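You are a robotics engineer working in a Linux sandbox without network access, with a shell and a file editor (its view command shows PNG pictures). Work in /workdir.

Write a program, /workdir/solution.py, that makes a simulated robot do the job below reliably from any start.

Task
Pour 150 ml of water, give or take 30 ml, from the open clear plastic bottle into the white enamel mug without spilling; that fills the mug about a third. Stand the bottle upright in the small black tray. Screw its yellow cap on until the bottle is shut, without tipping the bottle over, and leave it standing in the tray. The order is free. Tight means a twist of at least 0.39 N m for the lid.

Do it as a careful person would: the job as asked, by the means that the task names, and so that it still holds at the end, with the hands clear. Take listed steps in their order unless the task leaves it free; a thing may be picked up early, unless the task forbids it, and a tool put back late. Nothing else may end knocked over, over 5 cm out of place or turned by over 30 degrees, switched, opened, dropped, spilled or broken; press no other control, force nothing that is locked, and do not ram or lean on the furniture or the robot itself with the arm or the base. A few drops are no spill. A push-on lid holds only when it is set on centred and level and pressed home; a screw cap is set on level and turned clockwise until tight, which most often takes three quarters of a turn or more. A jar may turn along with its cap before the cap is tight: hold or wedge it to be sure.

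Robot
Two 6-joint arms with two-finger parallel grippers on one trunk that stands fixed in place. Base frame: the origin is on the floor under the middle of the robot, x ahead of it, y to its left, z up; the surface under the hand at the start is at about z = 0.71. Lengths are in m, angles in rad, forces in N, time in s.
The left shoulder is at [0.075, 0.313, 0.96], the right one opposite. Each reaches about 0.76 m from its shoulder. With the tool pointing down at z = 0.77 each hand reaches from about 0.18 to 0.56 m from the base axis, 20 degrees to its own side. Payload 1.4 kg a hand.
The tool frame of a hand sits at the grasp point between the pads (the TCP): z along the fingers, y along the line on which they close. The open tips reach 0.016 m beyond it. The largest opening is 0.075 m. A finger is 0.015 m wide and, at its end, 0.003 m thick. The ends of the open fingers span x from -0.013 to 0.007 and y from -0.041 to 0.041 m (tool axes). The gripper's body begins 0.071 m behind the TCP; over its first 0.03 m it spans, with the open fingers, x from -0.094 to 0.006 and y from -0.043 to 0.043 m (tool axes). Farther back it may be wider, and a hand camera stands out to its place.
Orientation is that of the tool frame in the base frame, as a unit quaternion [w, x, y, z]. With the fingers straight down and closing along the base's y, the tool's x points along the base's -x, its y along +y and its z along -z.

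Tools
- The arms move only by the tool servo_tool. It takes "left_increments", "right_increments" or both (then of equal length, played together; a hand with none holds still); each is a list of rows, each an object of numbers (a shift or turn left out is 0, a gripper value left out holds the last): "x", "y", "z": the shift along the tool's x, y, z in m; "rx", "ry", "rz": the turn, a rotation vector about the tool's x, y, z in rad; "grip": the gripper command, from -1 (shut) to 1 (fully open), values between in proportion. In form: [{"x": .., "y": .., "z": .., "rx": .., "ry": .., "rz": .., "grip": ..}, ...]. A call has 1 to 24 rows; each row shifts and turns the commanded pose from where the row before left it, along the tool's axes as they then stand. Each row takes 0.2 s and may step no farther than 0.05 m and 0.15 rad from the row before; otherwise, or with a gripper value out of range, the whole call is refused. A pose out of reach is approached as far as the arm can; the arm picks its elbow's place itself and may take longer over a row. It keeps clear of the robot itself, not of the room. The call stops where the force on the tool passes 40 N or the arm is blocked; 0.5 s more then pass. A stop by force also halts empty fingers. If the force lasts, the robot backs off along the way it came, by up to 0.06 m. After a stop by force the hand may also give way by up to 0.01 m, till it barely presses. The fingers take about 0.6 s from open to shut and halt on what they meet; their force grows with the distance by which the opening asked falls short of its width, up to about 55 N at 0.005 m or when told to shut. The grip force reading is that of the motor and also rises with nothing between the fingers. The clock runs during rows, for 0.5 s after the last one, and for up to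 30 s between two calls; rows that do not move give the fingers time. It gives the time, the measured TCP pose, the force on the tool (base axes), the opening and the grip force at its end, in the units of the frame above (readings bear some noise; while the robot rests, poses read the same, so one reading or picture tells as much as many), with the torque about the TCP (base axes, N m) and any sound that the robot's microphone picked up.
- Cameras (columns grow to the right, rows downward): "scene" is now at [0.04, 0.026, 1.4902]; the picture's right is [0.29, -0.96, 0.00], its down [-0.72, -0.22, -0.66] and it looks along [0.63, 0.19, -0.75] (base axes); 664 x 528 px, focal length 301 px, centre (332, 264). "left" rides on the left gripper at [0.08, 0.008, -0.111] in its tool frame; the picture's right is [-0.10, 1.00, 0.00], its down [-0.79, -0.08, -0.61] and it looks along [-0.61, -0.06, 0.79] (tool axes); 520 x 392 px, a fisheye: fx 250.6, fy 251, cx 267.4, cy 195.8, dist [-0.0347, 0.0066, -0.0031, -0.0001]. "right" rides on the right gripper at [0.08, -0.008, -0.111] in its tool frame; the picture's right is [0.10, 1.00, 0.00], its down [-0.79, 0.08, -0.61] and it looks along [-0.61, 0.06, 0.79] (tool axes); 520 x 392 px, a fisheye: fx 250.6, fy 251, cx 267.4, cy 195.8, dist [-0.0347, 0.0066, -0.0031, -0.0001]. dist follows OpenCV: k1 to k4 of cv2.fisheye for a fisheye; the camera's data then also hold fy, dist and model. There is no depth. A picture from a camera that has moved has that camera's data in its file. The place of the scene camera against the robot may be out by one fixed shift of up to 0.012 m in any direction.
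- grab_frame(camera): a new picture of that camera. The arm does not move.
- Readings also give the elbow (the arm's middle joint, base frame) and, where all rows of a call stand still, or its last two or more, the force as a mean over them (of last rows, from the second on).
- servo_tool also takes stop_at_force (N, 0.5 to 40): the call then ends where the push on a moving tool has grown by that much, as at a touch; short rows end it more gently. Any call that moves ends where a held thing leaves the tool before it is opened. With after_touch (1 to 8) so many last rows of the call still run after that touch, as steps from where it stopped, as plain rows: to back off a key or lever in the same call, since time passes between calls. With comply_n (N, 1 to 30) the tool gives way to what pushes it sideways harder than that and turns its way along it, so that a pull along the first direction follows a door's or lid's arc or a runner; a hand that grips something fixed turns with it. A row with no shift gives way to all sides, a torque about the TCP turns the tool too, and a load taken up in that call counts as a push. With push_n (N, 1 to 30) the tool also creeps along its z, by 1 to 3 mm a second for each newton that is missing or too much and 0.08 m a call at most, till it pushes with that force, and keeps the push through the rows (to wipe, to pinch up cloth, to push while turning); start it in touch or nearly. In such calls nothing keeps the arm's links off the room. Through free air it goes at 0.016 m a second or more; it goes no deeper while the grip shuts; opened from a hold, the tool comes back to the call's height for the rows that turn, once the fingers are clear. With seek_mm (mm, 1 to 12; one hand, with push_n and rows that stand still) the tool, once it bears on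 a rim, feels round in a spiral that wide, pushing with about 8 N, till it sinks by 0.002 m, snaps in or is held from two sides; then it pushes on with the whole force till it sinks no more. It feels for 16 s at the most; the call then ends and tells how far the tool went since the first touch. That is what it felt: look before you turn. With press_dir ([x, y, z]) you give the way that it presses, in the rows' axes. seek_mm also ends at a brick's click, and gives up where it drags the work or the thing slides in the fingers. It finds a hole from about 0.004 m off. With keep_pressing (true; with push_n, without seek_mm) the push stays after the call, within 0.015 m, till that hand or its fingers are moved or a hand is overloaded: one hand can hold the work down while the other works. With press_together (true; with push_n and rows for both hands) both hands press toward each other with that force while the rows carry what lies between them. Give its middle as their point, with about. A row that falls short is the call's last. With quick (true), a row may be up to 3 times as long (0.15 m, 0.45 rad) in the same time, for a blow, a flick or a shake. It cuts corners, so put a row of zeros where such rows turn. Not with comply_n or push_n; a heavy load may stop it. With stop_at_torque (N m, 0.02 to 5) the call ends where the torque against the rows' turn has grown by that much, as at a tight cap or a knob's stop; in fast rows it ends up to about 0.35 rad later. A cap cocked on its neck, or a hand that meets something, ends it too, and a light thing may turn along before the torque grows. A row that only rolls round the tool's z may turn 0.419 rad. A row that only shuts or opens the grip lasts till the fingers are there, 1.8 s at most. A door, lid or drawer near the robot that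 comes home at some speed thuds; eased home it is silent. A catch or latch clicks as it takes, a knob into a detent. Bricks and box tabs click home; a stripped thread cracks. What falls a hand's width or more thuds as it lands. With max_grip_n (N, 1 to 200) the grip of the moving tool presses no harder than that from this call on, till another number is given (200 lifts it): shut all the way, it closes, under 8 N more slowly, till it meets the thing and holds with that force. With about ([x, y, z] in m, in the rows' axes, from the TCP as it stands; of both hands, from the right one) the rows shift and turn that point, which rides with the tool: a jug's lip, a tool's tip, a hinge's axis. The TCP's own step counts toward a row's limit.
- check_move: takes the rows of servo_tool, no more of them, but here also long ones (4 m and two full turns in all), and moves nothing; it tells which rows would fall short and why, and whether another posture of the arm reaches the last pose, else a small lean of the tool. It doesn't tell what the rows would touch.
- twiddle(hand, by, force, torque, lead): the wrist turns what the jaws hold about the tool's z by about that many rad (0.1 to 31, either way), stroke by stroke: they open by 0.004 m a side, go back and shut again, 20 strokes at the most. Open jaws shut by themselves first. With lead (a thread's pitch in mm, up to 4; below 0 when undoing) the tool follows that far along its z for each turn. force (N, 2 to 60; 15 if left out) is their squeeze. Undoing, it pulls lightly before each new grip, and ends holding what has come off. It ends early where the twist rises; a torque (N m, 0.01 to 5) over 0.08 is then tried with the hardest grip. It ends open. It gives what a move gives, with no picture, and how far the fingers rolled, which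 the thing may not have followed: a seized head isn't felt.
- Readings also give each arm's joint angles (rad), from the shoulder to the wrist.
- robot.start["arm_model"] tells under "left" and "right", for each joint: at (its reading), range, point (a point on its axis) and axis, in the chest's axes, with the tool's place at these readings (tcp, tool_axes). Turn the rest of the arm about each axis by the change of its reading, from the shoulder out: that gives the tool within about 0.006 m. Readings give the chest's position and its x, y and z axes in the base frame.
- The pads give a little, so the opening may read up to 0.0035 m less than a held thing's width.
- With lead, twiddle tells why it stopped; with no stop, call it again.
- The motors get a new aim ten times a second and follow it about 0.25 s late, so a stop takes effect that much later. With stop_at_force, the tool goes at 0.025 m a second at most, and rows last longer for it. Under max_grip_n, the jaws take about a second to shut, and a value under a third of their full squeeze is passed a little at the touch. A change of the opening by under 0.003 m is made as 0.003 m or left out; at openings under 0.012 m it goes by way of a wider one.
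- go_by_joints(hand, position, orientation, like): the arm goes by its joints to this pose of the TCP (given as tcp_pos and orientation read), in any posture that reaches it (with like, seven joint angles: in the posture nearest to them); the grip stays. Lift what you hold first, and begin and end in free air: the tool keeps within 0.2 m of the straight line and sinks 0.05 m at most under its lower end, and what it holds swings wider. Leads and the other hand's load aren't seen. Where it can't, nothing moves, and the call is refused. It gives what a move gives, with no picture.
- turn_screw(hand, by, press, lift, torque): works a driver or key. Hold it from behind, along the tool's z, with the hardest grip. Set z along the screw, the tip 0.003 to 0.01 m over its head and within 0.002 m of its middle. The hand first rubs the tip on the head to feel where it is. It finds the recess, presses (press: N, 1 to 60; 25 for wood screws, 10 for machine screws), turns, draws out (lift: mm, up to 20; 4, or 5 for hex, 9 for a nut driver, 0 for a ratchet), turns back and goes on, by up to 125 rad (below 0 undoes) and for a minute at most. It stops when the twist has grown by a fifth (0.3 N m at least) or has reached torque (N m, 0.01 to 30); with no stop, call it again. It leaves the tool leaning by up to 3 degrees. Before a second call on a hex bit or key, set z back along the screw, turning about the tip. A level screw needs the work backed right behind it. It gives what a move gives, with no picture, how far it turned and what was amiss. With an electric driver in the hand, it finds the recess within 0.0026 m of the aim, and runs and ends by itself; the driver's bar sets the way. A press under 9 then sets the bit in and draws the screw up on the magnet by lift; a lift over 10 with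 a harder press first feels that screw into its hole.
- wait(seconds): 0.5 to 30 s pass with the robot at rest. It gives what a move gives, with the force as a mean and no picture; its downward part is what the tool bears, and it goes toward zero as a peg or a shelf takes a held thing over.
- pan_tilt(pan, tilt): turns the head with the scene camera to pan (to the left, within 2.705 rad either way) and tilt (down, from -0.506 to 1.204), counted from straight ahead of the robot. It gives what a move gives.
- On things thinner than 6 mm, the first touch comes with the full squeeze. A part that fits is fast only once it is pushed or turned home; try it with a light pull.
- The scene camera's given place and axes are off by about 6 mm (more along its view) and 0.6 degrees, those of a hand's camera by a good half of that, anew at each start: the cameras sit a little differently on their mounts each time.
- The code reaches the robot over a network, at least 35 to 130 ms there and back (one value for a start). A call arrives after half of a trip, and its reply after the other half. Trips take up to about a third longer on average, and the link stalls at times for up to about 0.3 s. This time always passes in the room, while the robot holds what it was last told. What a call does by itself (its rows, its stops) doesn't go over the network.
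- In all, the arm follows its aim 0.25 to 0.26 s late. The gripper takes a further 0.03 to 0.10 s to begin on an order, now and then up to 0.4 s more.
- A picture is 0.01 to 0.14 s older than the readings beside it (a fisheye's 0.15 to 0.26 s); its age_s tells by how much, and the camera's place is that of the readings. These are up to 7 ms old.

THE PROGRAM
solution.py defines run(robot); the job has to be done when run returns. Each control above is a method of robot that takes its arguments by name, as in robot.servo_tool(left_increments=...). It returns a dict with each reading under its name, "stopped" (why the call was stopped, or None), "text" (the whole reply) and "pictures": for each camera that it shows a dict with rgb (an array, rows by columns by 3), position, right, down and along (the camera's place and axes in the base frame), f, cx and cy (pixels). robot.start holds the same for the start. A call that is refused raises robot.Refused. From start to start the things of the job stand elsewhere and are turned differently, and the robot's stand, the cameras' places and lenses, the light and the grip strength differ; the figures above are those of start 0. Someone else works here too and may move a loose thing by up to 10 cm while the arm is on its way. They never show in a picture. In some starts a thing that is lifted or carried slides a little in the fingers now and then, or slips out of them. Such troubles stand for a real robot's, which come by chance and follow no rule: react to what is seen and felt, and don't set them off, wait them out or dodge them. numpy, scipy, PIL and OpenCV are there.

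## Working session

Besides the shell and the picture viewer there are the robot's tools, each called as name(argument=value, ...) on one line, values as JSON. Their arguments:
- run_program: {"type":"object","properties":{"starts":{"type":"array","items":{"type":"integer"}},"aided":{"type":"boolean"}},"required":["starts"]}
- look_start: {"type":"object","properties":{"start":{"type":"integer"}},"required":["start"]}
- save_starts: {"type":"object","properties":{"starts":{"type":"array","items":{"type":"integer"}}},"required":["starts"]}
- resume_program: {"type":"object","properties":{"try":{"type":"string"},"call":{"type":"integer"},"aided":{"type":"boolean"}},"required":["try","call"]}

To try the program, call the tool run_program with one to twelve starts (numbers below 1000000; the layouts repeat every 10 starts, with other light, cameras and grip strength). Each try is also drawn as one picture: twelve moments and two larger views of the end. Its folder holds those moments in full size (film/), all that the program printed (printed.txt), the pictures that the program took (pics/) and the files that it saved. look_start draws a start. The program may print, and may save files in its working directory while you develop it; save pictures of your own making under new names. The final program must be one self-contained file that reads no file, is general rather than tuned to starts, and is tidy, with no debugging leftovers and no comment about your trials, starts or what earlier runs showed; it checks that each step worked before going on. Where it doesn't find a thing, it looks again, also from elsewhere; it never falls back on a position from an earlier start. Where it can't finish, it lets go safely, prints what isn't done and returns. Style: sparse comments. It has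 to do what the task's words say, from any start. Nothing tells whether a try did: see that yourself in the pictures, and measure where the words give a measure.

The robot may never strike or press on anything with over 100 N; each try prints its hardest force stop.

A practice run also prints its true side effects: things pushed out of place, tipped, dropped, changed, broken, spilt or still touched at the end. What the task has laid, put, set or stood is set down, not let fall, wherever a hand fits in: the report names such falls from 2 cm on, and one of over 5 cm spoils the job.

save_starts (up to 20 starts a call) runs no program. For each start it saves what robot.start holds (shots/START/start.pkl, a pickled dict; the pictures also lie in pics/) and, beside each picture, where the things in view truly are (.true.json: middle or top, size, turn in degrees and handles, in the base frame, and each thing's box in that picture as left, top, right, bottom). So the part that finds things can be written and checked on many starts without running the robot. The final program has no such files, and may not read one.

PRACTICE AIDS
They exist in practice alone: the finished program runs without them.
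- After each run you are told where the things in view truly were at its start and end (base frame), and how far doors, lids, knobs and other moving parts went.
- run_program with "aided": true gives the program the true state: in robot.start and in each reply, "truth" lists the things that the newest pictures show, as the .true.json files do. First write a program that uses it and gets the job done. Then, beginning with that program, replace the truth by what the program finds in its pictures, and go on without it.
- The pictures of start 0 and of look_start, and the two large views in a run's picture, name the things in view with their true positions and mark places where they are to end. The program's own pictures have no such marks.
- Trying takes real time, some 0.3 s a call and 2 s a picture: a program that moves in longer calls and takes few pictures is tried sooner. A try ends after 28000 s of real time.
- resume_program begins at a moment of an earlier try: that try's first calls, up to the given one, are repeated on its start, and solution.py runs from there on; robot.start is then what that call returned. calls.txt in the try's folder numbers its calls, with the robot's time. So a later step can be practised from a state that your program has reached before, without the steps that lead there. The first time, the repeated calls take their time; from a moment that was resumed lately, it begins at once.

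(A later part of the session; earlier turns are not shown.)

```bash
cd /workdir/dev; cat job.py dbg.py
```

```text
WANTED_ML, TIGHT = 150.0, 0.5
BOTTLE_GRIP, CAP_GRIP = 30, 40
FULL_WEIGHT = 4.8
ML_PER_DEGREE = ((50, 64, 68, 72, 76, 80, 84, 92, 98), (2.0, 3.0, 4.5, 7.5, 13.0, 19.0, 23.0, 20.0, 10.0))


class Job(Planner):
    def __init__(self, robot):
        super().__init__()
        self.robot, self.state = robot, dict(robot.start)
        self.arms = Arm(self, 'left'), Arm(self, 'right')
        self.holder = self.capper = None
        self.gauge, self.volume, self.bottle_weight = None, 0.0, FULL_WEIGHT

    def call(self, name, **arguments):
        reply = getattr(self.robot, name)(**arguments)
        self.state.update(reply)
        return reply

    def other(self, arm):
        return self.arms[arm is self.arms[0]]

    def obstacles(self, arm):
        other = self.other(arm)
        return np.r_[other.balls(), bottle_balls(other.tool @ other.held)] if other is self.holder else other.balls()

    def travel(self, arm, t, grip=None):
        skip = ('bottle',) * bool(self.holder) + ('cap',) * bool(self.capper)
        arm.move(*self.route(arm, t, arm.opening, skip=skip, others=self.obstacles(arm)), speed=0.24, rate=0.72, grip=grip)

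    def park(self, arm):
        home = pose([0.33, -0.4 * arm.inward, 1.02], tool_axes(0, 50 * DEG))
        if gap(arm.tool, home)[0] > 0.03:
            self.travel(arm, home, grip=None if arm is self.capper else 1)

    def survey(self, *names):
        """Finds things with the head's camera, and with the hands' cameras if it can't."""
        missing = list(names)
        for arm in self.arms:
            if arm is not self.holder:
                self.park(arm)
        for view in self.overviews():
            for name in list(missing):
                avoid = [ball for arm in self.arms for ball in arm.balls() if np.linalg.norm(ball[:3] - view.eye) > 0.3]
                if name == 'cap':
                    avoid += [np.r_[apply(self.things['bottle'], RING_HEIGHT * UP), 0.025], np.r_[apply(self.things['mug'], 0.04 * UP), 0.04]]
                place = scan(view, name, avoid)
                if place is not None:
                    self.things[name] = place
                    missing.remove(name)
            if not missing:
                break
        else:
            raise Trouble('cannot find the ' + ' or the '.join(missing))
        if 'bottle' in names and 'tray' in self.things and self.in_tray(self.things['bottle'], -0.01):
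            self.things['bottle'] = shifted(self.things['bottle'], TRAY_FLOOR * UP)

    def head_view(self):
        return View(self.call('grab_frame', camera='scene')['pictures']['scene'])

    def overviews(self):
        for pan, tilt in ((0.05, 0.9), (-0.1, 1.0)):
            self.call('pan_tilt', pan=pan, tilt=tilt)
            yield self.head_view()
        for spread in (0.45, 0.0, 0.85):
            for arm in self.arms:
                if arm is not self.holder:
                    yaw = arm.inward * spread
                    self.travel(arm, pose(arm.base + 0.44 * heading(yaw) + 0.06 * UP, tool_axes(yaw, 62 * DEG)))
                    yield arm.look()
                    self.park(arm)

    def in_tray(self, bottle, margin):
        return (np.abs(apply(inverse(self.things['tray']), bottle[:3, 3])[:2]) < np.array(TRAY_HALF) - BOTTLE_RADIUS - margin).all()

    def see(self, arm, name, guess, spread, lean):
        place = find(arm.look(), name, guess, spread, lean)
        if place is None:
            raise Trouble(f'the {arm.side} camera does not see the {name} where it should be')
        return place

    def rebase(self, name, place):
        """A hand's own sighting of one thing also corrects where the others are for that hand."""
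        shift = place[:3, 3] - self.things[name][:3, 3]
        self.things = {n: shifted(t, shift * [1, 1, 0]) for n, t in self.things.items()}

    def grip_bottle(self, arm, yaw):
        def stand_off(back, up):
            return shifted(headed(bottle, yaw) @ GRIP_ON_BOTTLE, up * UP - back * heading(yaw))

        bottle = self.things['bottle']
        self.travel(arm, stand_off(0.16, 0.06), grip=1)
        bottle = self.see(arm, 'bottle', bottle, 0.04, 0.05)
        self.rebase('bottle', bottle)
        try:
            arm.move(stand_off(0.075, 0.01), speed=0.12)
            bottle = self.see(arm, 'bottle', bottle, 0.015, 0.02)
            arm.move(stand_off(0.045, 0), speed=0.06)
            arm.settle(arm.goal)
            arm.move(stand_off(0, 0), speed=0.05)
            self.close_on_bottle(arm, bottle, yaw)
        except Trouble:
            self.withdraw(arm)
            raise

    def close_on_bottle(self, arm, bottle, yaw):
        for _ in range(2):
            bottle = headed(self.see(arm, 'label', bottle, 0.01, 0.03), yaw)
            far, turned = gap(arm.tool, bottle @ GRIP_ON_BOTTLE)
            if far < 0.003 and turned < 0.04:
                break
            arm.settle(bottle @ GRIP_ON_BOTTLE)
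        arm.grip(-1, max_grip_n=BOTTLE_GRIP)
        tell(arm, 'gripped')  #D
        if not 0.053 < arm.opening < 0.068:
            raise Trouble('the fingers did not close on the bottle')
        arm.held = inverse(arm.tool) @ bottle
        arm.held[1, 3] -= apply(arm.held, 0.108 * UP)[1]
        arm.load_point = apply(arm.held, 0.075 * UP)
        self.holder, self.things['bottle'] = arm, bottle

    def withdraw(self, arm):
        """Opens the hand and draws it straight back."""
        arm.relax()
        arm.grip(1)
        arm.held, arm.load_point = None, np.zeros(3)
        self.holder, self.capper = (None if a is arm else a for a in (self.holder, self.capper))
        back = -heading(yaw_of(arm.tool))
        arm.move(shifted(arm.tool, 0.06 * back + 0.005 * UP), speed=0.08)
        arm.move(shifted(arm.goal, 0.05 * back + 0.05 * UP))

    def lift_bottle(self):
        arm = self.holder
        arm.move(arm.tool, weight=0.85 * self.bottle_weight)
        inward = -heading(arm.bearing(arm.goal[:3, 3]))
        arm.move(shifted(arm.goal, 0.06 * UP), shifted(arm.goal, (CARRY_HEIGHT + 0.02) * UP + 0.02 * inward),
                 shifted(arm.goal, CARRY_HEIGHT * UP + 0.03 * inward), speed=0.12, track=False)
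        self.bottle_weight = arm.borne()
        tell(arm, 'lifted')  #D
        if arm.opening < 0.05:
            raise Trouble('the bottle has left the fingers')

    def carry(self, *places, **options):
        arm = self.holder
        arm.move(*[place @ inverse(arm.held) for place in places], **options)

    def carry_upright(self, foot, yaw):
        arm = self.holder
        now = arm.tool @ arm.held
        here = pose(now[:3, 3], turn(yaw_of(now) * UP))
        rise = max(0.0, foot[2] - now[2, 3])
        self.carry(*[shifted(here, rise * UP)] * int(rise > 0.03), pose(foot, turn(yaw * UP)), speed=0.12, rate=0.5)

    def hold_aside(self):
        arm = self.holder
        yaw = 0.2 * arm.inward
        self.park(self.other(arm))
        self.carry_upright(arm.base * [1, 1, 0] + 0.42 * heading(yaw) + (TABLE + 0.13) * UP, yaw)
        self.things['bottle'] = arm.tool @ arm.held

    def stand_bottle(self):
        """Sets the held bottle down in the tray, guided by the head's camera, and keeps hold of it."""
        arm = self.holder
        self.hold_aside()
        self.measure_bottle(arm.look())
        self.survey('tray', 'mug')
        tray, skew = self.things['tray'], np.zeros(3)
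        yaw = self.bottle_grip(arm, shifted(tray, TRAY_FLOOR * UP), self.bottle_weight)[1]
        self.carry_upright(tray[:3, 3] + CARRY_HEIGHT * UP, yaw)
        for height in (0.05, 0.015, 0.015, 0.015):
            view, felt = self.head_view(), arm.tool @ arm.held
            ring = find(view, 'ring', shifted(felt, skew), [0.035, 0.035, 0.001], 0.01)
            if ring is None or find(view, 'tray', tray, [0.008, 0.008, 0.001], 0.005) is None:
                raise Trouble('cannot see the bottle over the tray')
            skew = (apply(ring, RING_HEIGHT * UP) - apply(felt, RING_HEIGHT * UP)) * [1, 1, 0]
            offset = apply(inverse(tray), felt[:3, 3] + skew) - TRAY_FLOOR * UP
            tell(arm, 'over tray', offset * 1000, skew * 1000)  #D
            if np.abs(offset[:2]).max() < 0.008 and offset[2] < 0.025:
                break
            goal = apply(tray, (TRAY_FLOOR + height) * UP) - skew
            self.carry(pose(goal * [1, 1, 0] + max(goal[2], felt[2, 3] - 0.02) * UP, turn(yaw * UP)), pose(goal, turn(yaw * UP)), speed=0.06)
        if np.abs(offset[:2]).max() > 0.02:
            raise Trouble('the bottle is not over the middle of the tray')
        self.set_down(offset[2])

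    def set_down(self, drop):
        arm = self.holder
        arm.move(shifted(arm.tool, -drop * UP), speed=0.02)
        for _ in range(2):
            arm.relax(ramp=2.0)
        tell(arm, 'down')  #D
        self.things['bottle'] = pose((arm.tool @ arm.held)[:3, 3] * [1, 1, 0] + (TABLE + TRAY_FLOOR) * UP)

    def take_bottle(self, arm):
        if self.holder is not arm:
            if self.holder:
                self.put_bottle_away()
                self.survey('tray', 'bottle', 'mug')
            self.grip_bottle(arm, self.bottle_grip(arm, self.things['bottle'], self.bottle_weight)[1])
        if not arm.weight:
            self.lift_bottle()

    def put_bottle_away(self):
        if self.holder.weight:
            self.stand_bottle()
        self.withdraw(self.holder)

    def fill_mug(self):
        if not self.holder:
            self.survey('tray', 'bottle', 'mug')
        grips = {arm: 0.03 if arm is self.holder else self.bottle_grip(arm, self.things['bottle'], self.bottle_weight)[0] for arm in self.arms}
        pours = {arm: self.pour(arm, self.bottle_weight)[0] for arm in self.arms}
        note('plans', [(a.side, round(grips[a], 3), round(pours[a], 3)) for a in self.arms])  #D
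        arm = max(self.arms, key=lambda a: max(min(grips[a], pours[a]), pours[a] - 0.012))
        if grips[arm] < min(0.008, grips[self.other(arm)]):
            self.take_bottle(self.other(arm))
        self.take_bottle(arm)
        self.pour_water(arm, self.other(arm))

    def measure_bottle(self, view, spread=0.012):
        """Sees where the bottle now sits in the fingers."""
        arm = self.holder
        bottle = find(view, 'held bottle', arm.tool @ arm.held, spread, 0.08)
        if bottle is None or arm.opening < 0.05:
            raise Trouble('the bottle is not in the fingers as it should be')
        held = inverse(arm.tool) @ bottle
        x = unit(np.cross(arm.held[:3, 1], held[:3, 2]))
        arm.held = pose(held[:3, 3], np.array([x, np.cross(held[:3, 2], x), held[:3, 2]]).T)
        arm.load_point = apply(arm.held, 0.075 * UP)

    def pour_water(self, arm, watcher):
        mug, side = self.things['mug'], arm.inward
        yaw = self.pour(arm, self.bottle_weight)[1]
        self.park(watcher)
        self.carry_upright(pouring(mug[:3, 3], yaw, side, 0)[:3, 3], yaw)
        self.travel(watcher, self.view_of_mug(watcher, arm, yaw))
        watched = self.see(watcher, 'mug', mug, 0.04, 0.06)
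        self.tilt = 0.0

        def tilt_to(tilt, **options):
            tilts = np.linspace(self.tilt, tilt, int(abs(tilt - self.tilt) / 8) + 2)[1:]
            self.tilt = tilt
            self.carry(*[pouring(mug[:3, 3], yaw, side, t * DEG) for t in tilts], **options)

        def watch(at_rest=True):
            view = watcher.look(at_rest)
            still = find(view, 'mug', watched, 0.008, 0.02)
            if still is None or gap(still, headed(watched, yaw_of(still)))[0] > 0.012:
                raise Trouble('the mug is no longer where it was')
            poured(arm, mug, self, side)  #D
            return view, still

        try:
            for tilt, spread in ((40, 0.04), (54, 0.015)):
                tilt_to(tilt, speed=0.1, rate=0.4)
                view = arm.look()
                self.measure_bottle(view)
                mug = find(view, 'mug', mug, spread, 0.06)
                if mug is None:
                    raise Trouble('cannot see the mug beside the bottle')
                mug = turned_about(mug, apply(arm.tool @ arm.held, BOTTLE_HEIGHT * UP), np.cross(mug[:3, 2], UP))
            self.gauge = self.gauge or Gauge(*watch())
            step = 12.0
            while True:
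                tilt_to(self.tilt + min(5.0, step / np.interp(self.tilt, *ML_PER_DEGREE)), speed=0.05, rate=0.3)
                last, self.volume = self.volume, self.gauge.read(*watch(False))
                rise = np.clip(self.volume - last, 0, 15)
                note('      volume', round(self.volume), 'step', round(step, 1))  #D
                if self.volume + 1.2 * rise >= WANTED_ML or self.tilt > 100:
                    break
                step = np.clip(0.2 * (WANTED_ML + 10 - self.volume) - 0.5 * rise, 2.0, 12.0)
        finally:
            tilt_to(max(self.tilt - 12, 0), speed=0.1, rate=0.5)
        self.volume = self.gauge.read(*watch())
        note('final volume', self.volume)  #D
        tilt_to(0, speed=0.12, rate=0.4)
        self.bottle_weight = arm.borne()

    def fetch_cap(self):
        if self.holder:
            self.hold_aside()
            self.survey('tray', 'mug', 'cap')
        else:
            self.survey('tray', 'bottle', 'mug', 'cap')
        standing, self.things['bottle'] = self.things['bottle'], shifted(self.things['tray'], TRAY_FLOOR * UP)
        plans = [(self.cap_grip(arm, ('bottle',) * aside)[0] - aside * (0.002 if self.holder is self.other(arm) else 0.008), k, aside)
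                 for k, arm in enumerate(self.arms) for aside in (False, True)]
        note('cap plans', [(round(p[0], 3), *p[1:]) for p in plans])  #D
        _, k, aside = max(plans)
        arm, self.things['bottle'] = self.arms[k], standing
        if aside and not (self.holder is self.other(arm) and self.holder.weight):
            self.take_bottle(self.other(arm))
            return self.fetch_cap()
        if self.holder and not aside:
            self.put_bottle_away()
            self.survey('tray', 'bottle', 'mug', 'cap')
        self.grip_cap(arm, *self.cap_grip(arm, ('bottle',) * aside)[1:])

    def grip_cap(self, arm, yaw, pitch):
        def stand_off(back):
            return pose(cap[:3, 3], turn(yaw * UP)) @ grip_on_cap(pitch) @ pose([0, 0, -back])

        cap = self.things['cap']
        self.travel(arm, shifted(stand_off(0.12), 0.02 * UP), grip=CAP_OPENING / 0.0375 - 1)
        cap = self.see(arm, 'cap', cap, 0.035, 0.04)
        self.rebase('cap', cap)
        try:
            arm.move(stand_off(0.04), speed=0.1)
            cap = self.see(arm, 'cap', pose(cap[:3, 3]), 0.012, 0.04)
            arm.move(stand_off(0.02), speed=0.05)
            arm.settle(arm.goal)
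            arm.move(stand_off(0), speed=0.03)
            for _ in range(2):
                cap = self.see(arm, 'cap', pose(cap[:3, 3]), 0.008, 0.04)
                if gap(arm.tool, stand_off(0))[0] < 0.002:
                    break
                arm.settle(stand_off(0), tries=2)
            arm.grip(-1, max_grip_n=CAP_GRIP)
            tell(arm, 'cap gripped')  #D
            arm.move(arm.tool @ pose([0, 0, -0.12]), speed=0.1)
            if not 0.026 < arm.opening < 0.035:
                raise Trouble('the fingers did not get the cap')
        except Trouble:
            arm.grip(CAP_OPENING / 0.0375 - 1)
            arm.move(stand_off(0.12), speed=0.1)
            raise
        arm.held, self.capper = inverse(grip_on_cap(pitch)), arm
        self.measure_cap(arm, arm.look(), 0.008, 0.08)
        self.park(arm)

    def measure_cap(self, arm, view, spread, lean):
        cap = find(view, 'cap', arm.tool @ arm.held, spread, lean)
        if cap is not None:
            arm.held = inverse(arm.tool) @ headed(cap, yaw_of(arm.tool))

    def close_bottle(self):
        if not self.capper:
            self.fetch_cap()
        capper, holder = self.capper, self.other(self.capper)
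        if self.holder:
            self.put_bottle_away()
        self.survey('tray', 'bottle', 'mug')
        _, hold_yaw, yaw, stroke = self.screwing(holder, capper)
        note('screwing', _, hold_yaw / DEG, yaw / DEG, stroke / DEG)  #D
        self.grip_bottle(holder, hold_yaw)
        bottle = self.seat_cap(capper, yaw)
        self.tighten(capper, bottle, yaw, stroke)
        self.withdraw(capper)
        self.park(capper)
        self.withdraw(holder)
        self.park(holder)

    def seat_cap(self, arm, yaw):
        """Sets the cap on the neck and turns it until it sinks into the thread."""
        def over(height, turned=0.0):
            return shifted(headed(bottle, yaw + turned) @ pose(height * UP), trim) @ inverse(arm.held)

        def miss():
            view = arm.look()
            self.measure_cap(arm, view, 0.002, 0.015)
            cap = arm.tool @ arm.held
            ring = find(view, 'ring', bottle, 0.008, 0.01)
            if ring is None:
                raise Trouble('cannot see the neck under the cap')
            offset = apply(ring, RING_HEIGHT * UP) - cap[:3, 3]
            up = offset @ bottle[:3, 2]
            seated(arm, offset - up * bottle[:3, 2], RING_HEIGHT - up, yaw)  #D
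            return offset - up * bottle[:3, 2], RING_HEIGHT - up

        bottle, trim = self.things['bottle'], np.zeros(3)
        self.travel(arm, shifted(over(0.255), -0.11 * heading(yaw)))
        view = arm.look()
        self.measure_cap(arm, view, 0.008, 0.08)
        bottle = find(view, 'bottle', bottle, 0.035, 0.05)
        if bottle is None:
            raise Trouble('cannot see the bottle to cap it')
        arm.move(over(0.24), speed=0.08)
        offset, height = miss()
        bottle = shifted(bottle, offset - (height - 0.24) * UP + (arm.tool @ arm.held)[:3, 3] - (over(0.24) @ arm.held)[:3, 3])
        for nudge in (0, 0.002, -0.002, 0, 0.004, -0.004):
            for _ in range(4):
                arm.bias = np.zeros(6)
                arm.move(over(0.232, 0.25), speed=0.06, track=False)
                arm.move(over(0.218), speed=0.03, rate=0.4, track=False)
                offset, height = miss()
                offset = offset + nudge * heading(yaw)
                trim = trim + offset * (0.5 if np.linalg.norm(offset) < 0.001 else 0.9) - 0.7 * (height - 0.218) * UP
                if np.linalg.norm(offset) < 0.0013:
                    break
            arm.move(over(0.211, -0.05), speed=0.02, track=False, weight=-2.5)
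            for turned in (0.35, 0.65):
                arm.move(over(0.209, -turned), rate=0.4, track=False)
                if miss()[1] < BOTTLE_HEIGHT - 0.0035:
                    return shifted(bottle, trim)
            arm.move(over(0.232, -turned), speed=0.04, weight=0.0, track=False)
        raise Trouble('the cap does not find the thread')

    def tighten(self, arm, bottle, yaw, stroke):
        axis, turned, total, running = bottle[:3, 2], yaw - yaw_of(arm.goal), 0.0, []
        while total < 4 * np.pi:
            twist = arm.read('wrist_torque')[2]
            excess = twist - np.median(running) if len(running) > 2 else 0.0
            screwed(arm, self.other(arm), total, twist, excess)  #D
            if excess > TIGHT:
                return
            if excess < 0.1 and turned > 0.1:
                running.append(twist)
            step = 0.175 if excess < 0.12 else 0.06
            if turned + step > stroke + (0.02 if excess < 0.12 else 0.2):
                self.regrip_cap(arm, axis, turned)
                turned = 0.0
            arm.move(turned_about(arm.goal, (arm.goal @ arm.held)[:3, 3], -step * axis), rate=0.45, track=False)
            turned, total = turned + step, total + step
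        raise Trouble('the cap does not get tight')

    def regrip_cap(self, arm, axis, turned):
        arm.move(arm.tool, weight=0.0, track=False)
        centre, end = (arm.tool @ arm.held)[:3, 3], arm.tool
        arm.grip(CAP_OPENING / 0.0375 - 1)
        arm.move(*[turned_about(end, centre, a * axis) for a in np.linspace(0, turned, 8)[1:]], rate=0.7)
        arm.settle(arm.goal)
        arm.grip(-1, max_grip_n=CAP_GRIP)
        arm.move(arm.tool, weight=-1.0, track=False)


def run(robot):
    job = Job(robot)
    try:  #D
        job.fill_mug()
        job.close_bottle()
    finally:  #D
        dump(job)  #D


import pickle, traceback
np.set_printoptions(precision=2, suppress=True, linewidth=200)
DBG = dict(shots=[], truth={}, job=None, calls=0)
NAMES = dict({'held bottle': 'water bottle'}, bottle='water bottle', label='water bottle', ring='water bottle', mug='enamel mug', cap='lid', tray='small tray')
_call = Job.call

def dbg_call(self, name, **a):
    DBG['job'] = self
    r = _call(self, name, **a)
    DBG['calls'] += 1
    if r.get('stopped') or r.get('sound'): note('!!', name, r.get('stopped'), r.get('sound'))
    if name == 'grab_frame':
        for t in r.get('truth') or []: DBG['truth'][t['name']] = t
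        side = a['camera']
        DBG['shots'].append(dict(tag='', camera=side, pic=r['pictures'][side], truth=r.get('truth'), fits=[], call=DBG['calls'],
                                 state={k: v for k, v in self.state.items() if k not in ('pictures', 'truth', 'text', 'arm_model')}))
    return r
Job.call = dbg_call

LOG = open('log.txt', 'w')
def note(*a):
    j = DBG['job']
    print(f"[{j.state['time_s']:.0f}s c{DBG['calls']} p{len(DBG['shots']) - 1}]" if j else '', *a, file=LOG, flush=True)

def true_of(name):
    return next((t for t in DBG['shots'][-1]['truth'] or [] if t['name'] == NAMES[name]), None)

def keep(view, name, place, guess=None):
    s = DBG['shots'][-1]; s['place'] = view.place; s['fits'].append((name, place, guess)); s['tag'] += name + ' '

def found(view, name, place, support, guess, strayed, spread, lean):
    keep(view, name, place, guess); DBG['shots'][-1].setdefault('args', []).append((name, guess, spread, lean, place, support))
    p = SHAPES[name][1] * UP
    note(' ', name, apply(place, p) * 1000, 'moved', (apply(place, p) - apply(guess, p)) * 1000, 'sup', support, f'stray {strayed.max():.1f}')

def scanned(view, name, place, score, support):
    keep(view, name, place)
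    t = true_of(name)
    note('  scan', name, place[:2, 3] * 1000, f'score {score:.2f}', support, t and 'err', t and (place[:2, 3] - t['centre'][:2]) * 1000)

def gauged(view, profile, heights, level, contrast):
    DBG['shots'][-1]['gauge'] = (profile, heights, level, contrast)
    note(f'    level {level * 1000:.1f} contrast {contrast:.3f}')

def tell(arm, tag, *more):
    t = DBG['truth'].get('water bottle')
    note(tag, arm.side, arm.tool[:3, 3] * 1000, 'err', (arm.tool[:3, 3] - arm.goal[:3, 3]) * 1000, f'W {arm.borne():.2f} lead {gap(arm.aim, arm.tool)[0] * 1000:.0f} w {arm.opening}', *more, t and ('true', t['centre'], t['tilt']))

def poured(arm, mug, job, side):
    b, m = true_of('bottle'), true_of('mug')
    felt = arm.tool @ arm.held
    lip = apply(felt, [0, side * LIP_RADIUS, BOTTLE_HEIGHT]) - mug[:3, 3]
    true = ''
    if b and m:
        ax = unit(felt[:3, 2] * [1, 1, 0]); t = b['tilt'] * DEG
        true = (np.array(b['centre']) + .1065 * (ax * np.sin(t) + UP * np.cos(t)) + LIP_RADIUS * (ax * np.cos(t) - UP * np.sin(t)) - (np.array(m['centre'][:2] + [TABLE]) - .0153 * heading(m['yaw'] * DEG))) * 1000
    note(f'tilt {job.tilt:.1f} read {np.arccos(felt[2, 2]) / DEG:.1f} true {b and b["tilt"]} lip', lip * 1000, 'true', true, f'W {arm.borne():.2f} lead {gap(arm.aim, arm.tool)[0] * 1000:.0f}')

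def seated(arm, offset, height, yaw):
    b, c = true_of('bottle'), true_of('cap')
    F = np.array([heading(yaw), heading(yaw + np.pi / 2)])
    note('seat', F @ offset * 1000, f'h {height * 1000:.1f} z {arm.tool[2, 3] * 1000:.1f}', b and c and ('true', F @ (np.array(b['centre']) - c['centre']) * 1000, round((c['centre'][2] - b['centre'][2] + .1) * 1000), c['tilt'], b['tilt']))

def screwed(arm, holder, total, twist, excess):
    note(f'screw {total / DEG:.0f} T {twist} ex {excess:.2f} hold {holder.read("wrist_torque")[2]} w {arm.opening} z {arm.tool[2, 3] * 1000:.1f}')

def dump(job):
    pickle.dump(DBG['shots'], open('shots.pkl', 'wb'))
```

```bash
cd /workdir; cat dev/last.py dev/lib.py dev/v.py dev/t16.py; for s in 1 4 5 6; do echo == $s; cat runs/023_start$s/log.txt; done
```

```text
exec(open('/workdir/dev/lib.py').read())
# last.py "RUN:START[:IDX] ..." cols size [name|full] [raw]
cols=int(sys.argv[2]); size=int(sys.argv[3]); only=sys.argv[4] if len(sys.argv)>4 else None; raw=len(sys.argv)>5; ims=[]
for w in sys.argv[1].split():
    p=w.split(':'); S=load(':'.join(p[:2]))
    for i in (map(int,p[2].split(',')) if len(p)>2 else [-1]):
        s=S[i]; v=View(s['pic'],s.get('place')); fits=[f for f in s['fits'] if only in (None,'full',f[0])]
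        if fits and only!='full':
            px=np.concatenate([o.trace(v,q)[0] for o,q in (outline_at(SHAPES[f[0]][0],f[1],v.eye,24) for f in fits)])
            lo,hi=px.min(0),px.max(0); h=max(hi-lo)*.6+10; c=(lo+hi)/2; off=np.maximum(c-h,0).astype(int); crop=(*off,*(off+int(2*h))); sc=size/int(2*h)
        else: off=(0,0); crop=None; sc=size/v.rgb.shape[1]
        im=bgr(s,sc,crop,f"{p[0]}:{p[1]}:{i%len(S)} {s['camera']} {s['tag']}")
        if not raw:
            for f in fits: overlay(im,v,SHAPES[f[0]][0],f[1],sc,off)
        ims.append(im)
mont(ims,cols)
exec(open('/workdir/dev/d.py').read())
for f in ('find','arm','room'): exec(open(f'/workdir/dev/{f}.py').read())
LAST={}
def found(view,name,place,support,guess,strayed,*a): LAST.update(place=place,support=support,strayed=strayed)
def scanned(view,name,place,score,support): LAST.update(place=place,support=support,score=score)
def gauged(view,profile,heights,level,contrast): LAST.update(profile=profile,heights=heights,level=level,contrast=contrast)
def note(*a): print(*a)
NAMES = dict({'held bottle':'water bottle'},bottle='water bottle', label='water bottle', ring='water bottle', mug='enamel mug', cap='lid', tray='small tray')
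np.set_printoptions(precision=2, suppress=True, linewidth=170)
exec(open('dev/d.py').read()); exec(open('dev/find.py').read())
# v.py RUN[:START] "[idx]" cols size [name|full] [raw]
S=load(sys.argv[1]); cols=int(sys.argv[3]); size=int(sys.argv[4]); only=sys.argv[5] if len(sys.argv)>5 else None; raw=len(sys.argv)>6
ims=[]
for i in eval(sys.argv[2]):
    s=S[i]; v=View(s['pic'],s.get('place')); fits=[f for f in s['fits'] if only in (None,'full',f[0])]
    if fits and only!='full':
        px=np.concatenate([o.trace(v,p)[0] for o,p in (outline_at(SHAPES[f[0]][0],f[1],v.eye,24) for f in fits)])
        lo,hi=px.min(0),px.max(0); h=max(hi-lo)*.6+10; c=(lo+hi)/2; off=np.maximum(c-h,0).astype(int); crop=(*off,*(off+int(2*h))); sc=size/int(2*h)
    else: off=(0,0); crop=None; sc=size/v.rgb.shape[1]
    im=bgr(s,sc,crop,f"{i} {s['camera']} {s['tag']}")
    if not raw:
        for f in fits: overlay(im,v,SHAPES[f[0]][0],f[1],sc,off)
    ims.append(im)
mont(ims,cols)
exec(open('/workdir/dev/lib.py').read())
for run,idx in ((21,(1,2,3,4,5,6,41,42)),(20,(46,47))):
  S=load(run)
  for i in idx:
    s=S[i]; v=View(s['pic'],s.get('place'))
    for name,place,guess in s['fits']:
        if i>40 and name=='bottle': name='label'
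        for spread in (.04,.015):
            t0=time.time(); r=find(v,name,guess if spread>.02 else place,spread,[.04,.04,.15] if name=='tray' else .05); P=SHAPES[name][1]*UP
            print(run,i,name,spread,(apply(LAST['place'],P)-apply(place,P))*1000,LAST['support'],r is not None,f'{time.time()-t0:.2f}s',end=' | ')
        print()
== 1
 mount left [ 4.76 -0.53  1.29] [0.85 0.82 0.84 0.74]
 mount right [ 2.89  0.57 -3.79] [1.   1.   0.18 0.78]
[8s c4 p0]   scan tray [519.44  12.44] score 0.47 [1.   0.22 1.   0.83] err [-3.56  7.44]
[8s c4 p0]   scan bottle [520.12 218.11] score 0.62 [0.89 0.74 0.74 0.82] err [-0.88  9.11]
[8s c4 p0]   scan mug [719.03 -21.3 ] score 0.47 [0.66 0.57 0.85] err [-0.97 23.7 ]
[8s c4 p0] plans [('left', np.float64(0.028), np.float64(-0.006)), ('right', np.float64(-0.007), np.float64(0.008))]
[22s c8 p1] mount left [ 4.62 -0.5   1.09] [0.57 1.   1.   1.  ]
[22s c8 p1]   bottle [524.85 207.68 831.32] moved [  4.72 -10.42  -8.68] sup [0.45 0.63 0.97 0.94] stray 0.3
[25s c11 p2]   bottle [526.24 209.36 834.49] moved [1.39 1.67 3.18] sup [0.59 0.59 0.72 0.72] stray 0.2
[30s c15 p3]   label [539.41 211.47 797.42] moved [13.94  1.46  2.91] sup [0.6  0.39 0.48] stray 1.4
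[33s c18 p4]   label [536.76 211.73 797.64] moved [-2.65  0.26  0.23] sup [0.74 0.25 0.51] stray 0.3
[35s c19 p4] gripped left [542.8 214.4 814.1] err [-0.85  2.24 -1.25] W 0.18 lead 4 w 0.0574 ('true', [0.521, 0.209, 0.816], 0)
[38s c21 p4] lifted left [512.3 220.2 916.6] err [-0.96  0.57  2.5 ] W 4.29 lead 25 w 0.0574 ('true', [0.521, 0.209, 0.816], 0)
[41s c24 p5]   held bottle [475.67 217.08 932.55] moved [ 2.53  2.45 -0.4 ] sup [0.58 0.37 0.23] stray 0.2
[43s c26 p6]   scan tray [519.55  12.32] score 0.46 [1.   0.26 1.   0.83] err [-3.45  7.32]
[43s c26 p6]   scan mug [719.1  -21.31] score 0.47 [0.66 0.55 0.87] err [-0.9  23.69]
[48s c28 p7]   ring [ 499.02   16.73 1014.4 ] moved [-19.87   4.77  -0.02] sup [0.5] stray 0.6
[48s c28 p7]   tray [520.17  12.65 724.96] moved [ 0.63  0.32 -0.04] sup [0.13 0.06 0.92 0.87] stray 0.1
[48s c28 p7] over tray left [523.    7.8 922.7] err [-0.04 -0.9   5.77] W 4.15 lead 35 w 0.0574 [-18.37   6.28 102.23] [-19.87   4.77  -0.  ] ('true', [0.5, 0.011, 0.922], 2)
[51s c30 p8]   ring [517.87   9.46 963.23] moved [-1.87 -1.66  0.04] sup [0.51] stray 0.1
[51s c30 p8]   tray [520.31  15.07 725.06] moved [0.76 2.74 0.06] sup [0.17 0.08 0.75 0.55] stray 0.3
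[51s c30 p8] over tray left [542.9   3.1 871.4] err [-0.01 -0.83  0.97] W 4.50 lead 33 w 0.0574 [-2.41 -1.69 50.99] [-21.74   3.11   0.  ] ('true', [0.519, 0.004, 0.871], 2)
[52s c32 p9]   ring [518.5   13.03 929.18] moved [-0.31  1.69  0.03] sup [0.57] stray 0.0
[52s c32 p9]   tray [520.69  12.14 724.98] moved [ 1.14 -0.19 -0.02] sup [0.   0.08 0.62 0.46] stray 0.1
== 4
 mount left [0.64 2.17 0.46] [1. 1. 1. 1.]
 mount right [-1.75  2.37  0.5 ] [0.93 1.   1.   0.98]
[8s c4 p0]   scan tray [517.13  18.69] score 0.37 [1.   0.36 1.   0.5 ] err [10.13  7.69]
[8s c4 p0]   scan bottle [666.2    0.97] score 0.44 [0.46 0.24 0.76 0.77] err [15.2   7.97]
[8s c4 p0]   scan mug [ 734.89 -173.62] score 0.57 [0.62 0.65 0.95] err [14.89 21.38]
[8s c4 p0] plans [('left', np.float64(-0.002), np.float64(-0.084)), ('right', np.float64(-0.002), np.float64(0.019))]
[19s c7 p1]   bottle [652.56  -9.32 835.81] moved [-13.64 -10.29  -4.19] sup [0.69 0.54 1.   0.7 ] stray 0.3
[22s c10 p2]   bottle [654.55  -9.78 836.48] moved [ 1.98 -0.46  0.67] sup [0.75 0.66 0.94 0.68] stray 0.1
[29s c17 p3]   label [654.46 -21.38 799.13] moved [  1.13 -10.93   2.63] sup [0.55 0.17 0.5 ] stray 1.1
[33s c22 p4]   label [654.74 -20.97 800.68] moved [0.28 0.41 1.54] sup [0.65 0.21 0.53] stray 0.2
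[37s c26 p4] gripped left [660.1 -22.  820. ] err [3.53 2.61 1.34] W 0.13 lead 10 w 0.0588 ('true', [0.651, -0.007, 0.816], 0)
[40s c28 p4] lifted left [630.9 -10.6 921.2] err [-2.77 -2.78  1.2 ] W 4.04 lead 49 w 0.0587 ('true', [0.651, -0.007, 0.816], 0)
[44s c31 p5]   held bottle [467.69 214.58 932.85] moved [-2.92 -3.46  0.62] sup [0.55 0.19 0.48] stray 0.3
[46s c33 p6]   scan tray [517.18  18.5 ] score 0.39 [1.   0.38 1.   0.5 ] err [10.18  7.5 ]
[46s c33 p6]   scan mug [ 734.95 -173.61] score 0.56 [0.61 0.64 0.95] err [14.95 21.39]
[52s c35 p7]   ring [ 517.51   32.24 1013.83] moved [ 2.58 12.53  0.01] sup [0.58] stray 0.4
[52s c35 p7]   tray [516.85  17.91 725.14] moved [-0.32 -0.59  0.14] sup [0.43 0.23 1.   0.5 ] stray 0.1
[52s c35 p7] over tray left [522.5  20.9 923.7] err [-1.58  0.52  5.16] W 3.90 lead 39 w 0.0587 [  1.53  12.31 101.62] [ 2.58 12.53  0.  ] ('true', [0.503, 0.026, 0.923], 1)
[54s c37 p8]   ring [514.37  19.25 963.32] moved [-1.12  0.51  0.03] sup [0.68] stray 0.0
[54s c37 p8]   tray [516.86  17.53 724.91] moved [-0.32 -0.97 -0.09] sup [0.09 0.17 0.96 0.5 ] stray 0.1
[54s c37 p8] over tray left [519.4   8.  873.1] err [-2.1   0.15  1.06] W 4.12 lead 34 w 0.0587 [-3.72  0.49 51.09] [ 1.47 13.04  0.  ] ('true', [0.5, 0.014, 0.871], 2)
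[55s c39 p9]   ring [517.35  18.33 928.4 ] moved [-0.01 -0.94  0.05] sup [0.7] stray 0.0
[55s c39 p9]   tray [516.39  17.69 724.92] moved [-0.78 -0.81 -0.08] sup [0.03 0.11 0.95 0.5 ] stray 0.1
== 5
 mount left [ 4.01  3.48 -8.35] [1.   1.   0.85 0.54]
 mount right [-1.3   1.75 -0.45] [0.92 1.   0.53 1.  ]
[9s c4 p0]   scan tray [525.05  30.77] score 0.41 [0.08 1.   0.96 0.98] err [-1.95  4.77]
[9s c4 p0]   scan bottle [548.73 185.2 ] score 0.58 [0.67 0.41 0.83 0.68] err [1.73 6.2 ]
[9s c4 p0]   scan mug [ 722.51 -127.05] score 0.38 [0.52 0.43 0.87] err [ 2.51 17.95]
[9s c4 p0] plans [('left', np.float64(0.028), np.float64(-0.02)), ('right', np.float64(-0.005), np.float64(0.019))]
[22s c8 p1] mount left [ 4.02  3.45 -8.45] [0.68 1.   1.   1.  ]
[22s c8 p1]   bottle [535.94 169.7  860.77] moved [-12.79 -15.5   20.77] sup [0.36 0.73 0.93 0.95] stray 0.5
[25s c11 p2]   bottle [534.76 175.49 861.  ] moved [-1.18  5.79  0.23] sup [0.73 0.83 0.84 0.84] stray 0.4
[30s c15 p3]   label [537.08 176.04 818.82] moved [-0.63  2.53 -2.33] sup [0.82 1.   0.75] stray 0.3
[32s c18 p4]   label [551.75 175.28 821.22] moved [14.67 -0.77  2.4 ] sup [0.82 0.39 0.49] stray 1.5
[36s c22 p4] gripped left [555.4 178.5 839.6] err [0.8  1.74 0.22] W -0.06 lead 5 w 0.0573 ('true', [0.547, 0.179, 0.816], 0)
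[40s c24 p4] lifted left [525.4 185.9 941.3] err [-0.86  0.25  1.7 ] W 4.08 lead 28 w 0.0573 ('true', [0.547, 0.179, 0.816], 0)
[42s c27 p5]   held bottle [460.7  217.37 932.04] moved [-13.05   2.64  -0.7 ] sup [0.71 1.   0.8 ] stray 1.1
[44s c29 p6]   scan tray [524.96  30.73] score 0.37 [0.14 0.99 0.96 0.97] err [-2.04  4.73]
[44s c29 p6]   scan mug [ 722.36 -127.25] score 0.38 [0.49 0.45 0.86] err [ 2.36 17.75]
[49s c31 p7]   ring [ 535.34   54.75 1011.23] moved [12.44 22.93  0.01] sup [0.17] stray 0.7
== 6
 mount left [ 0.96  3.15 -4.22] [0.97 1.   1.   1.  ]
 mount right [-0.63  2.62 -2.73] [0.93 1.   1.   0.91]
[8s c4 p0]   scan tray [504.22  61.23] score 0.28 [1.   0.33 1.   0.83] err [18.22 12.23]
[8s c4 p0]   scan bottle [470.99 189.48] score 0.60 [0.85 0.72 0.83 0.66] err [17.99 11.48]
[8s c4 p0]   scan mug [624.11 -91.23] score 0.54 [0.66 0.69 0.85] err [17.11 24.77]
[8s c4 p0] plans [('left', np.float64(0.027), np.float64(0.019)), ('right', np.float64(0.009), np.float64(0.02))]
[22s c8 p1]   bottle [448.8  174.75 849.45] moved [-22.2  -14.72   9.45] sup [0.49 0.87 0.97 0.75] stray 0.6
[25s c11 p2]   bottle [446.48 177.38 847.2 ] moved [-2.32  2.62 -2.25] sup [0.57 0.89 0.85 0.78] stray 0.2
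[29s c15 p3]   label [449.19 173.39 806.47] moved [ 0.43 -0.8  -0.93] sup [0.81 1.   0.65] stray 0.1
[33s c20 p4]   label [457.05 173.61 807.82] moved [7.86 0.22 1.35] sup [0.82 0.15 0.43] stray 0.8
[37s c24 p4] gripped left [459.5 176.2 824.9] err [-0.76  0.17 -0.91] W -0.06 lead 2 w 0.0583 ('true', [0.453, 0.178, 0.816], 0)
[41s c26 p4] lifted left [427.9 185.2 925.7] err [-2.94  0.12  0.8 ] W 4.54 lead 21 w 0.0583 ('true', [0.453, 0.178, 0.816], 0)
[50s c30 p5]   mug [608.5  -97.74 786.91] moved [-0.24 19.24  6.91] sup [0.78 1.   0.8 ] stray 0.5
[55s c33 p6]   held bottle [582.35  -4.73 900.19] moved [-7.31 -0.49  0.23] sup [0.97 0.33 0.12] stray 0.6
[55s c33 p6]   mug [ 602.72 -116.09  797.89] moved [-6.02  0.89 17.89] sup [0.91 0.94 0.52] stray 0.4
[59s c36 p7]   held bottle [567.82  21.54 902.53] moved [-3.75  1.11 -2.01] sup [0.88 0.96 0.62] stray 0.3
[59s c36 p7]   mug [ 602.29 -114.47  798.68] moved [ 11.11 -18.13   3.56] sup [0.95 0.92 0.69] stray 1.2
[60s c38 p8]   mug [608.13 -98.01 787.04] moved [-0.37 -0.28  0.13] sup [0.8  1.   0.81] stray 0.0
[60s c38 p8] tilt 54.0 read 54.4 true 60 lip [-15.09  11.83 239.23] true [-16.5   15.94 238.42] W 4.24 lead 22
[62s c40 p9]   mug [608.12 -97.93 787.  ] moved [-0.37 -0.19  0.1 ] sup [0.8 1.  0.8] stray 0.0
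[62s c40 p9] tilt 59.0 read 58.9 true 64 lip [ -1.89  12.67 229.84] true [ -4.62  16.   230.45] W 4.01 lead 21
[62s c40 p9]     level 20.0 contrast 0.009
[62s c40 p9]       volume 0 step 12.0
[63s c42 p10]   mug [608.1  -98.03 787.07] moved [-0.4  -0.3   0.16] sup [0.81 1.   0.81] stray 0.0
[63s c42 p10] tilt 63.5 read 63.1 true 69 lip [ -2.81  10.46 215.84] true [ -3.41  15.3  214.5 ] W 3.99 lead 16
[63s c42 p10]     level 20.0 contrast 0.010
[63s c42 p10]       volume 0 step 12.0
[64s c44 p11]   mug [608.17 -98.04 786.99] moved [-0.32 -0.3   0.08] sup [0.8  1.   0.81] stray 0.0
[64s c44 p11] tilt 67.6 read 67.7 true 73 lip [ -1.37  13.47 197.82] true [ -3.51  17.82 198.18] W 4.16 lead 18
[64s c44 p11]     level 20.0 contrast 0.008
[64s c44 p11]       volume 0 step 12.0
[65s c46 p12]   mug [608.18 -98.09 786.99] moved [-0.32 -0.35  0.08] sup [0.8  0.99 0.81] stray 0.0
[65s c46 p12] tilt 70.3 read 70.5 true 76 lip [ -2.94  10.41 191.77] true [ -3.12  16.86 191.64] W 3.57 lead 21
[65s c46 p12]     level 19.0 contrast 0.012
[65s c46 p12]       volume 0 step 12.0
[66s c48 p13]   mug [608.17 -97.97 787.01] moved [-0.32 -0.24  0.1 ] sup [0.8  1.   0.81] stray 0.0
[66s c48 p13] tilt 72.3 read 72.1 true 78 lip [ -0.89  12.9  185.44] true [ -2.5   17.53 184.92] W 3.24 lead 20
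[66s c48 p13]     level 21.5 contrast 0.007
[66s c48 p13]       volume 0 step 12.0
[67s c50 p14]   mug [608.   -98.18 787.18] moved [-0.5  -0.44  0.27] sup [0.8  0.98 0.81] stray 0.1
[67s c50 p14] tilt 73.8 read 74.2 true 80 lip [ -1.74  10.96 177.03] true [ -2.02  18.32 176.18] W 3.49 lead 21
[67s c50 p14]     level 20.5 contrast 0.003
[67s c50 p14]       volume 0 step 12.0
[68s c52 p15]   mug [608.06 -98.1  787.15] moved [-0.43 -0.36  0.24] sup [0.8  0.98 0.82] stray 0.1
[68s c52 p15] tilt 75.0 read 75.0 true 81 lip [ -1.02  12.23 174.61] true [ -1.55  18.15 173.31] W 3.75 lead 16
[68s c52 p15]     level 20.0 contrast 0.002
[68s c52 p15]       volume 0 step 12.0
[70s c54 p16]   mug [607.96 -97.95 787.12] moved [-0.53 -0.21  0.21] sup [0.8  1.   0.81] stray 0.1
[70s c54 p16] tilt 76.0 read 75.7 true 81 lip [ -2.92  11.04 173.71] true [ -2.71  18.13 174.31] W 3.96 lead 15
[70s c54 p16]     level 18.5 contrast 0.018
[70s c54 p16]       volume 0 step 12.0
[70s c56 p17]   mug [608.02 -98.03 787.2 ] moved [-0.48 -0.29  0.29] sup [0.81 1.   0.81] stray 0.1
[70s c56 p17] tilt 76.9 read 77.1 true 83 lip [ -2.53  13.13 166.3 ] true [ -2.81  19.03 166.57] W 2.56 lead 20
[70s c56 p17]     level 21.5 contrast 0.006
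[70s c56 p17]       volume 0 step 12.0
[72s c58 p18]   mug [607.95 -98.12 787.27] moved [-0.55 -0.38  0.36] sup [0.81 0.99 0.81] stray 0.1
[72s c58 p18] tilt 77.8 read 77.5 true 83 lip [ -1.62  10.67 168.58] true [ -1.23  18.11 169.57] W 3.16 lead 14
[72s c58 p18]     level 19.5 contrast 0.005
[72s c58 p18]       volume 0 step 12.0
[73s c60 p19]   mug [608.02 -98.05 787.23] moved [-0.48 -0.31  0.32] sup [0.8  1.   0.81] stray 0.1
[73s c60 p19] tilt 78.5 read 78.6 true 84 lip [ -1.65  12.49 162.27] true [ -2.5   19.08 162.7 ] W 2.98 lead 11
[73s c60 p19]     level 18.5 contrast 0.036
[73s c60 p19]       volume 75 step 12.0
[74s c62 p20]   mug [608.02 -98.05 787.23] moved [-0.47 -0.31  0.32] sup [0.8  0.99 0.81] stray 0.1
[74s c62 p20] tilt 79.1 read 79.2 true 85 lip [ -1.86  10.8  159.41] true [ -1.64  18.1  159.83] W 2.76 lead 16
[74s c62 p20]     level 20.0 contrast 0.055
[74s c62 p20]       volume 82 step 9.5
[75s c64 p21]   mug [607.94 -98.03 787.3 ] moved [-0.56 -0.3   0.39] sup [0.8  0.97 0.81] stray 0.1
[75s c64 p21] tilt 79.8 read 79.8 true 85 lip [ -0.72  13.54 157.98] true [ -2.05  19.19 159.83] W 2.10 lead 11
[75s c64 p21]     level 22.0 contrast 0.058
[75s c64 p21]       volume 92 step 11.9
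[76s c66 p22]   mug [607.95 -98.09 787.28] moved [-0.55 -0.36  0.37] sup [0.8  0.98 0.81] stray 0.1
[76s c66 p22] tilt 80.2 read 80.5 true 86 lip [ -2.94   9.97 155.32] true [ -2.18  18.09 156.96] W 2.49 lead 13
[76s c66 p22]     level 25.5 contrast 0.051
[76s c66 p22]       volume 109 step 8.7
[77s c68 p23]   mug [607.97 -98.09 787.21] moved [-0.52 -0.36  0.31] sup [0.81 0.98 0.82] stray 0.1
[77s c68 p23] tilt 80.4 read 79.8 true 86 lip [ -0.49  13.13 157.97] true [ -0.73  19.31 157.96] W 2.71 lead 13
[77s c68 p23]     level 29.0 contrast 0.055
[77s c68 p23]       volume 126 step 2.7
[78s c70 p24]   mug [608.   -98.09 787.18] moved [-0.5  -0.36  0.27] sup [0.82 1.   0.81] stray 0.1
[78s c70 p24] tilt 80.5 read 80.4 true 86 lip [ -2.02  10.17 156.51] true [ -2.28  18.08 157.96] W 1.88 lead 7
[78s c70 p24]     level 30.5 contrast 0.054
[78s c70 p24]       volume 133 step 2.0
[79s c72 p25]   mug [607.91 -98.1  787.29] moved [-0.59 -0.36  0.38] sup [0.81 1.   0.81] stray 0.1
[79s c72 p25] tilt 80.6 read 81.2 true 87 lip [ -2.3   13.92 149.19] true [ -3.18  20.34 149.09] W 2.83 lead 11
[79s c72 p25]     level 33.0 contrast 0.057
[79s c72 p25]       volume 146 step 2.0
[82s c75 p26]   mug [608.01 -98.22 787.22] moved [-0.49 -0.49  0.31] sup [0.78 1.   0.8 ] stray 0.1
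[82s c75 p26] tilt 68.6 read 68.4 true 74 lip [ -1.52  12.58 194.18] true [ -2.74  17.46 193.34] W 2.72 lead 22
[82s c75 p26]     level 35.5 contrast 0.066
[82s c75 p26] final volume 157.69514922014423
[94s c80 p27]   scan tray [504.02  62.03] score 0.28 [1.   0.26 1.   0.69] err [18.02 13.03]
[94s c80 p27]   scan mug [623.77 -90.83] score 0.53 [0.66 0.65 0.83] err [16.77 25.17]
[94s c80 p27]   scan cap [642.22  -8.5 ] score 0.78 [0.98 0.98 0.81] err [22.22 11.5 ]
[94s c80 p27] cap plans [(np.float64(-0.013), 0, False), (np.float64(-0.011), 0, True), (np.float64(-0.019), 1, False), (np.float64(-0.017), 1, True)]
[100s c83 p28]   held bottle [471.15 215.06 930.36] moved [-0.17 -0.06 -0.16] sup [0.96 1.   0.73] stray 0.0
[102s c85 p29]   scan tray [504.24  59.4 ] score 0.28 [1.   0.42 1.   0.5 ] err [18.24 10.4 ]
[102s c85 p29]   scan mug [623.78 -90.74] score 0.53 [0.69 0.65 0.83] err [16.78 25.26]
[107s c87 p30]   ring [ 535.93   85.74 1010.71] moved [32.72 26.33  0.03] sup [0.13] stray 0.9
```

```bash
cd /workdir; python3 dev/last.py "023:1:3,4,5 023:4:3,4 023:5:3,4 023:6:3,4,6" 4 390
```

```text
(no output)
```

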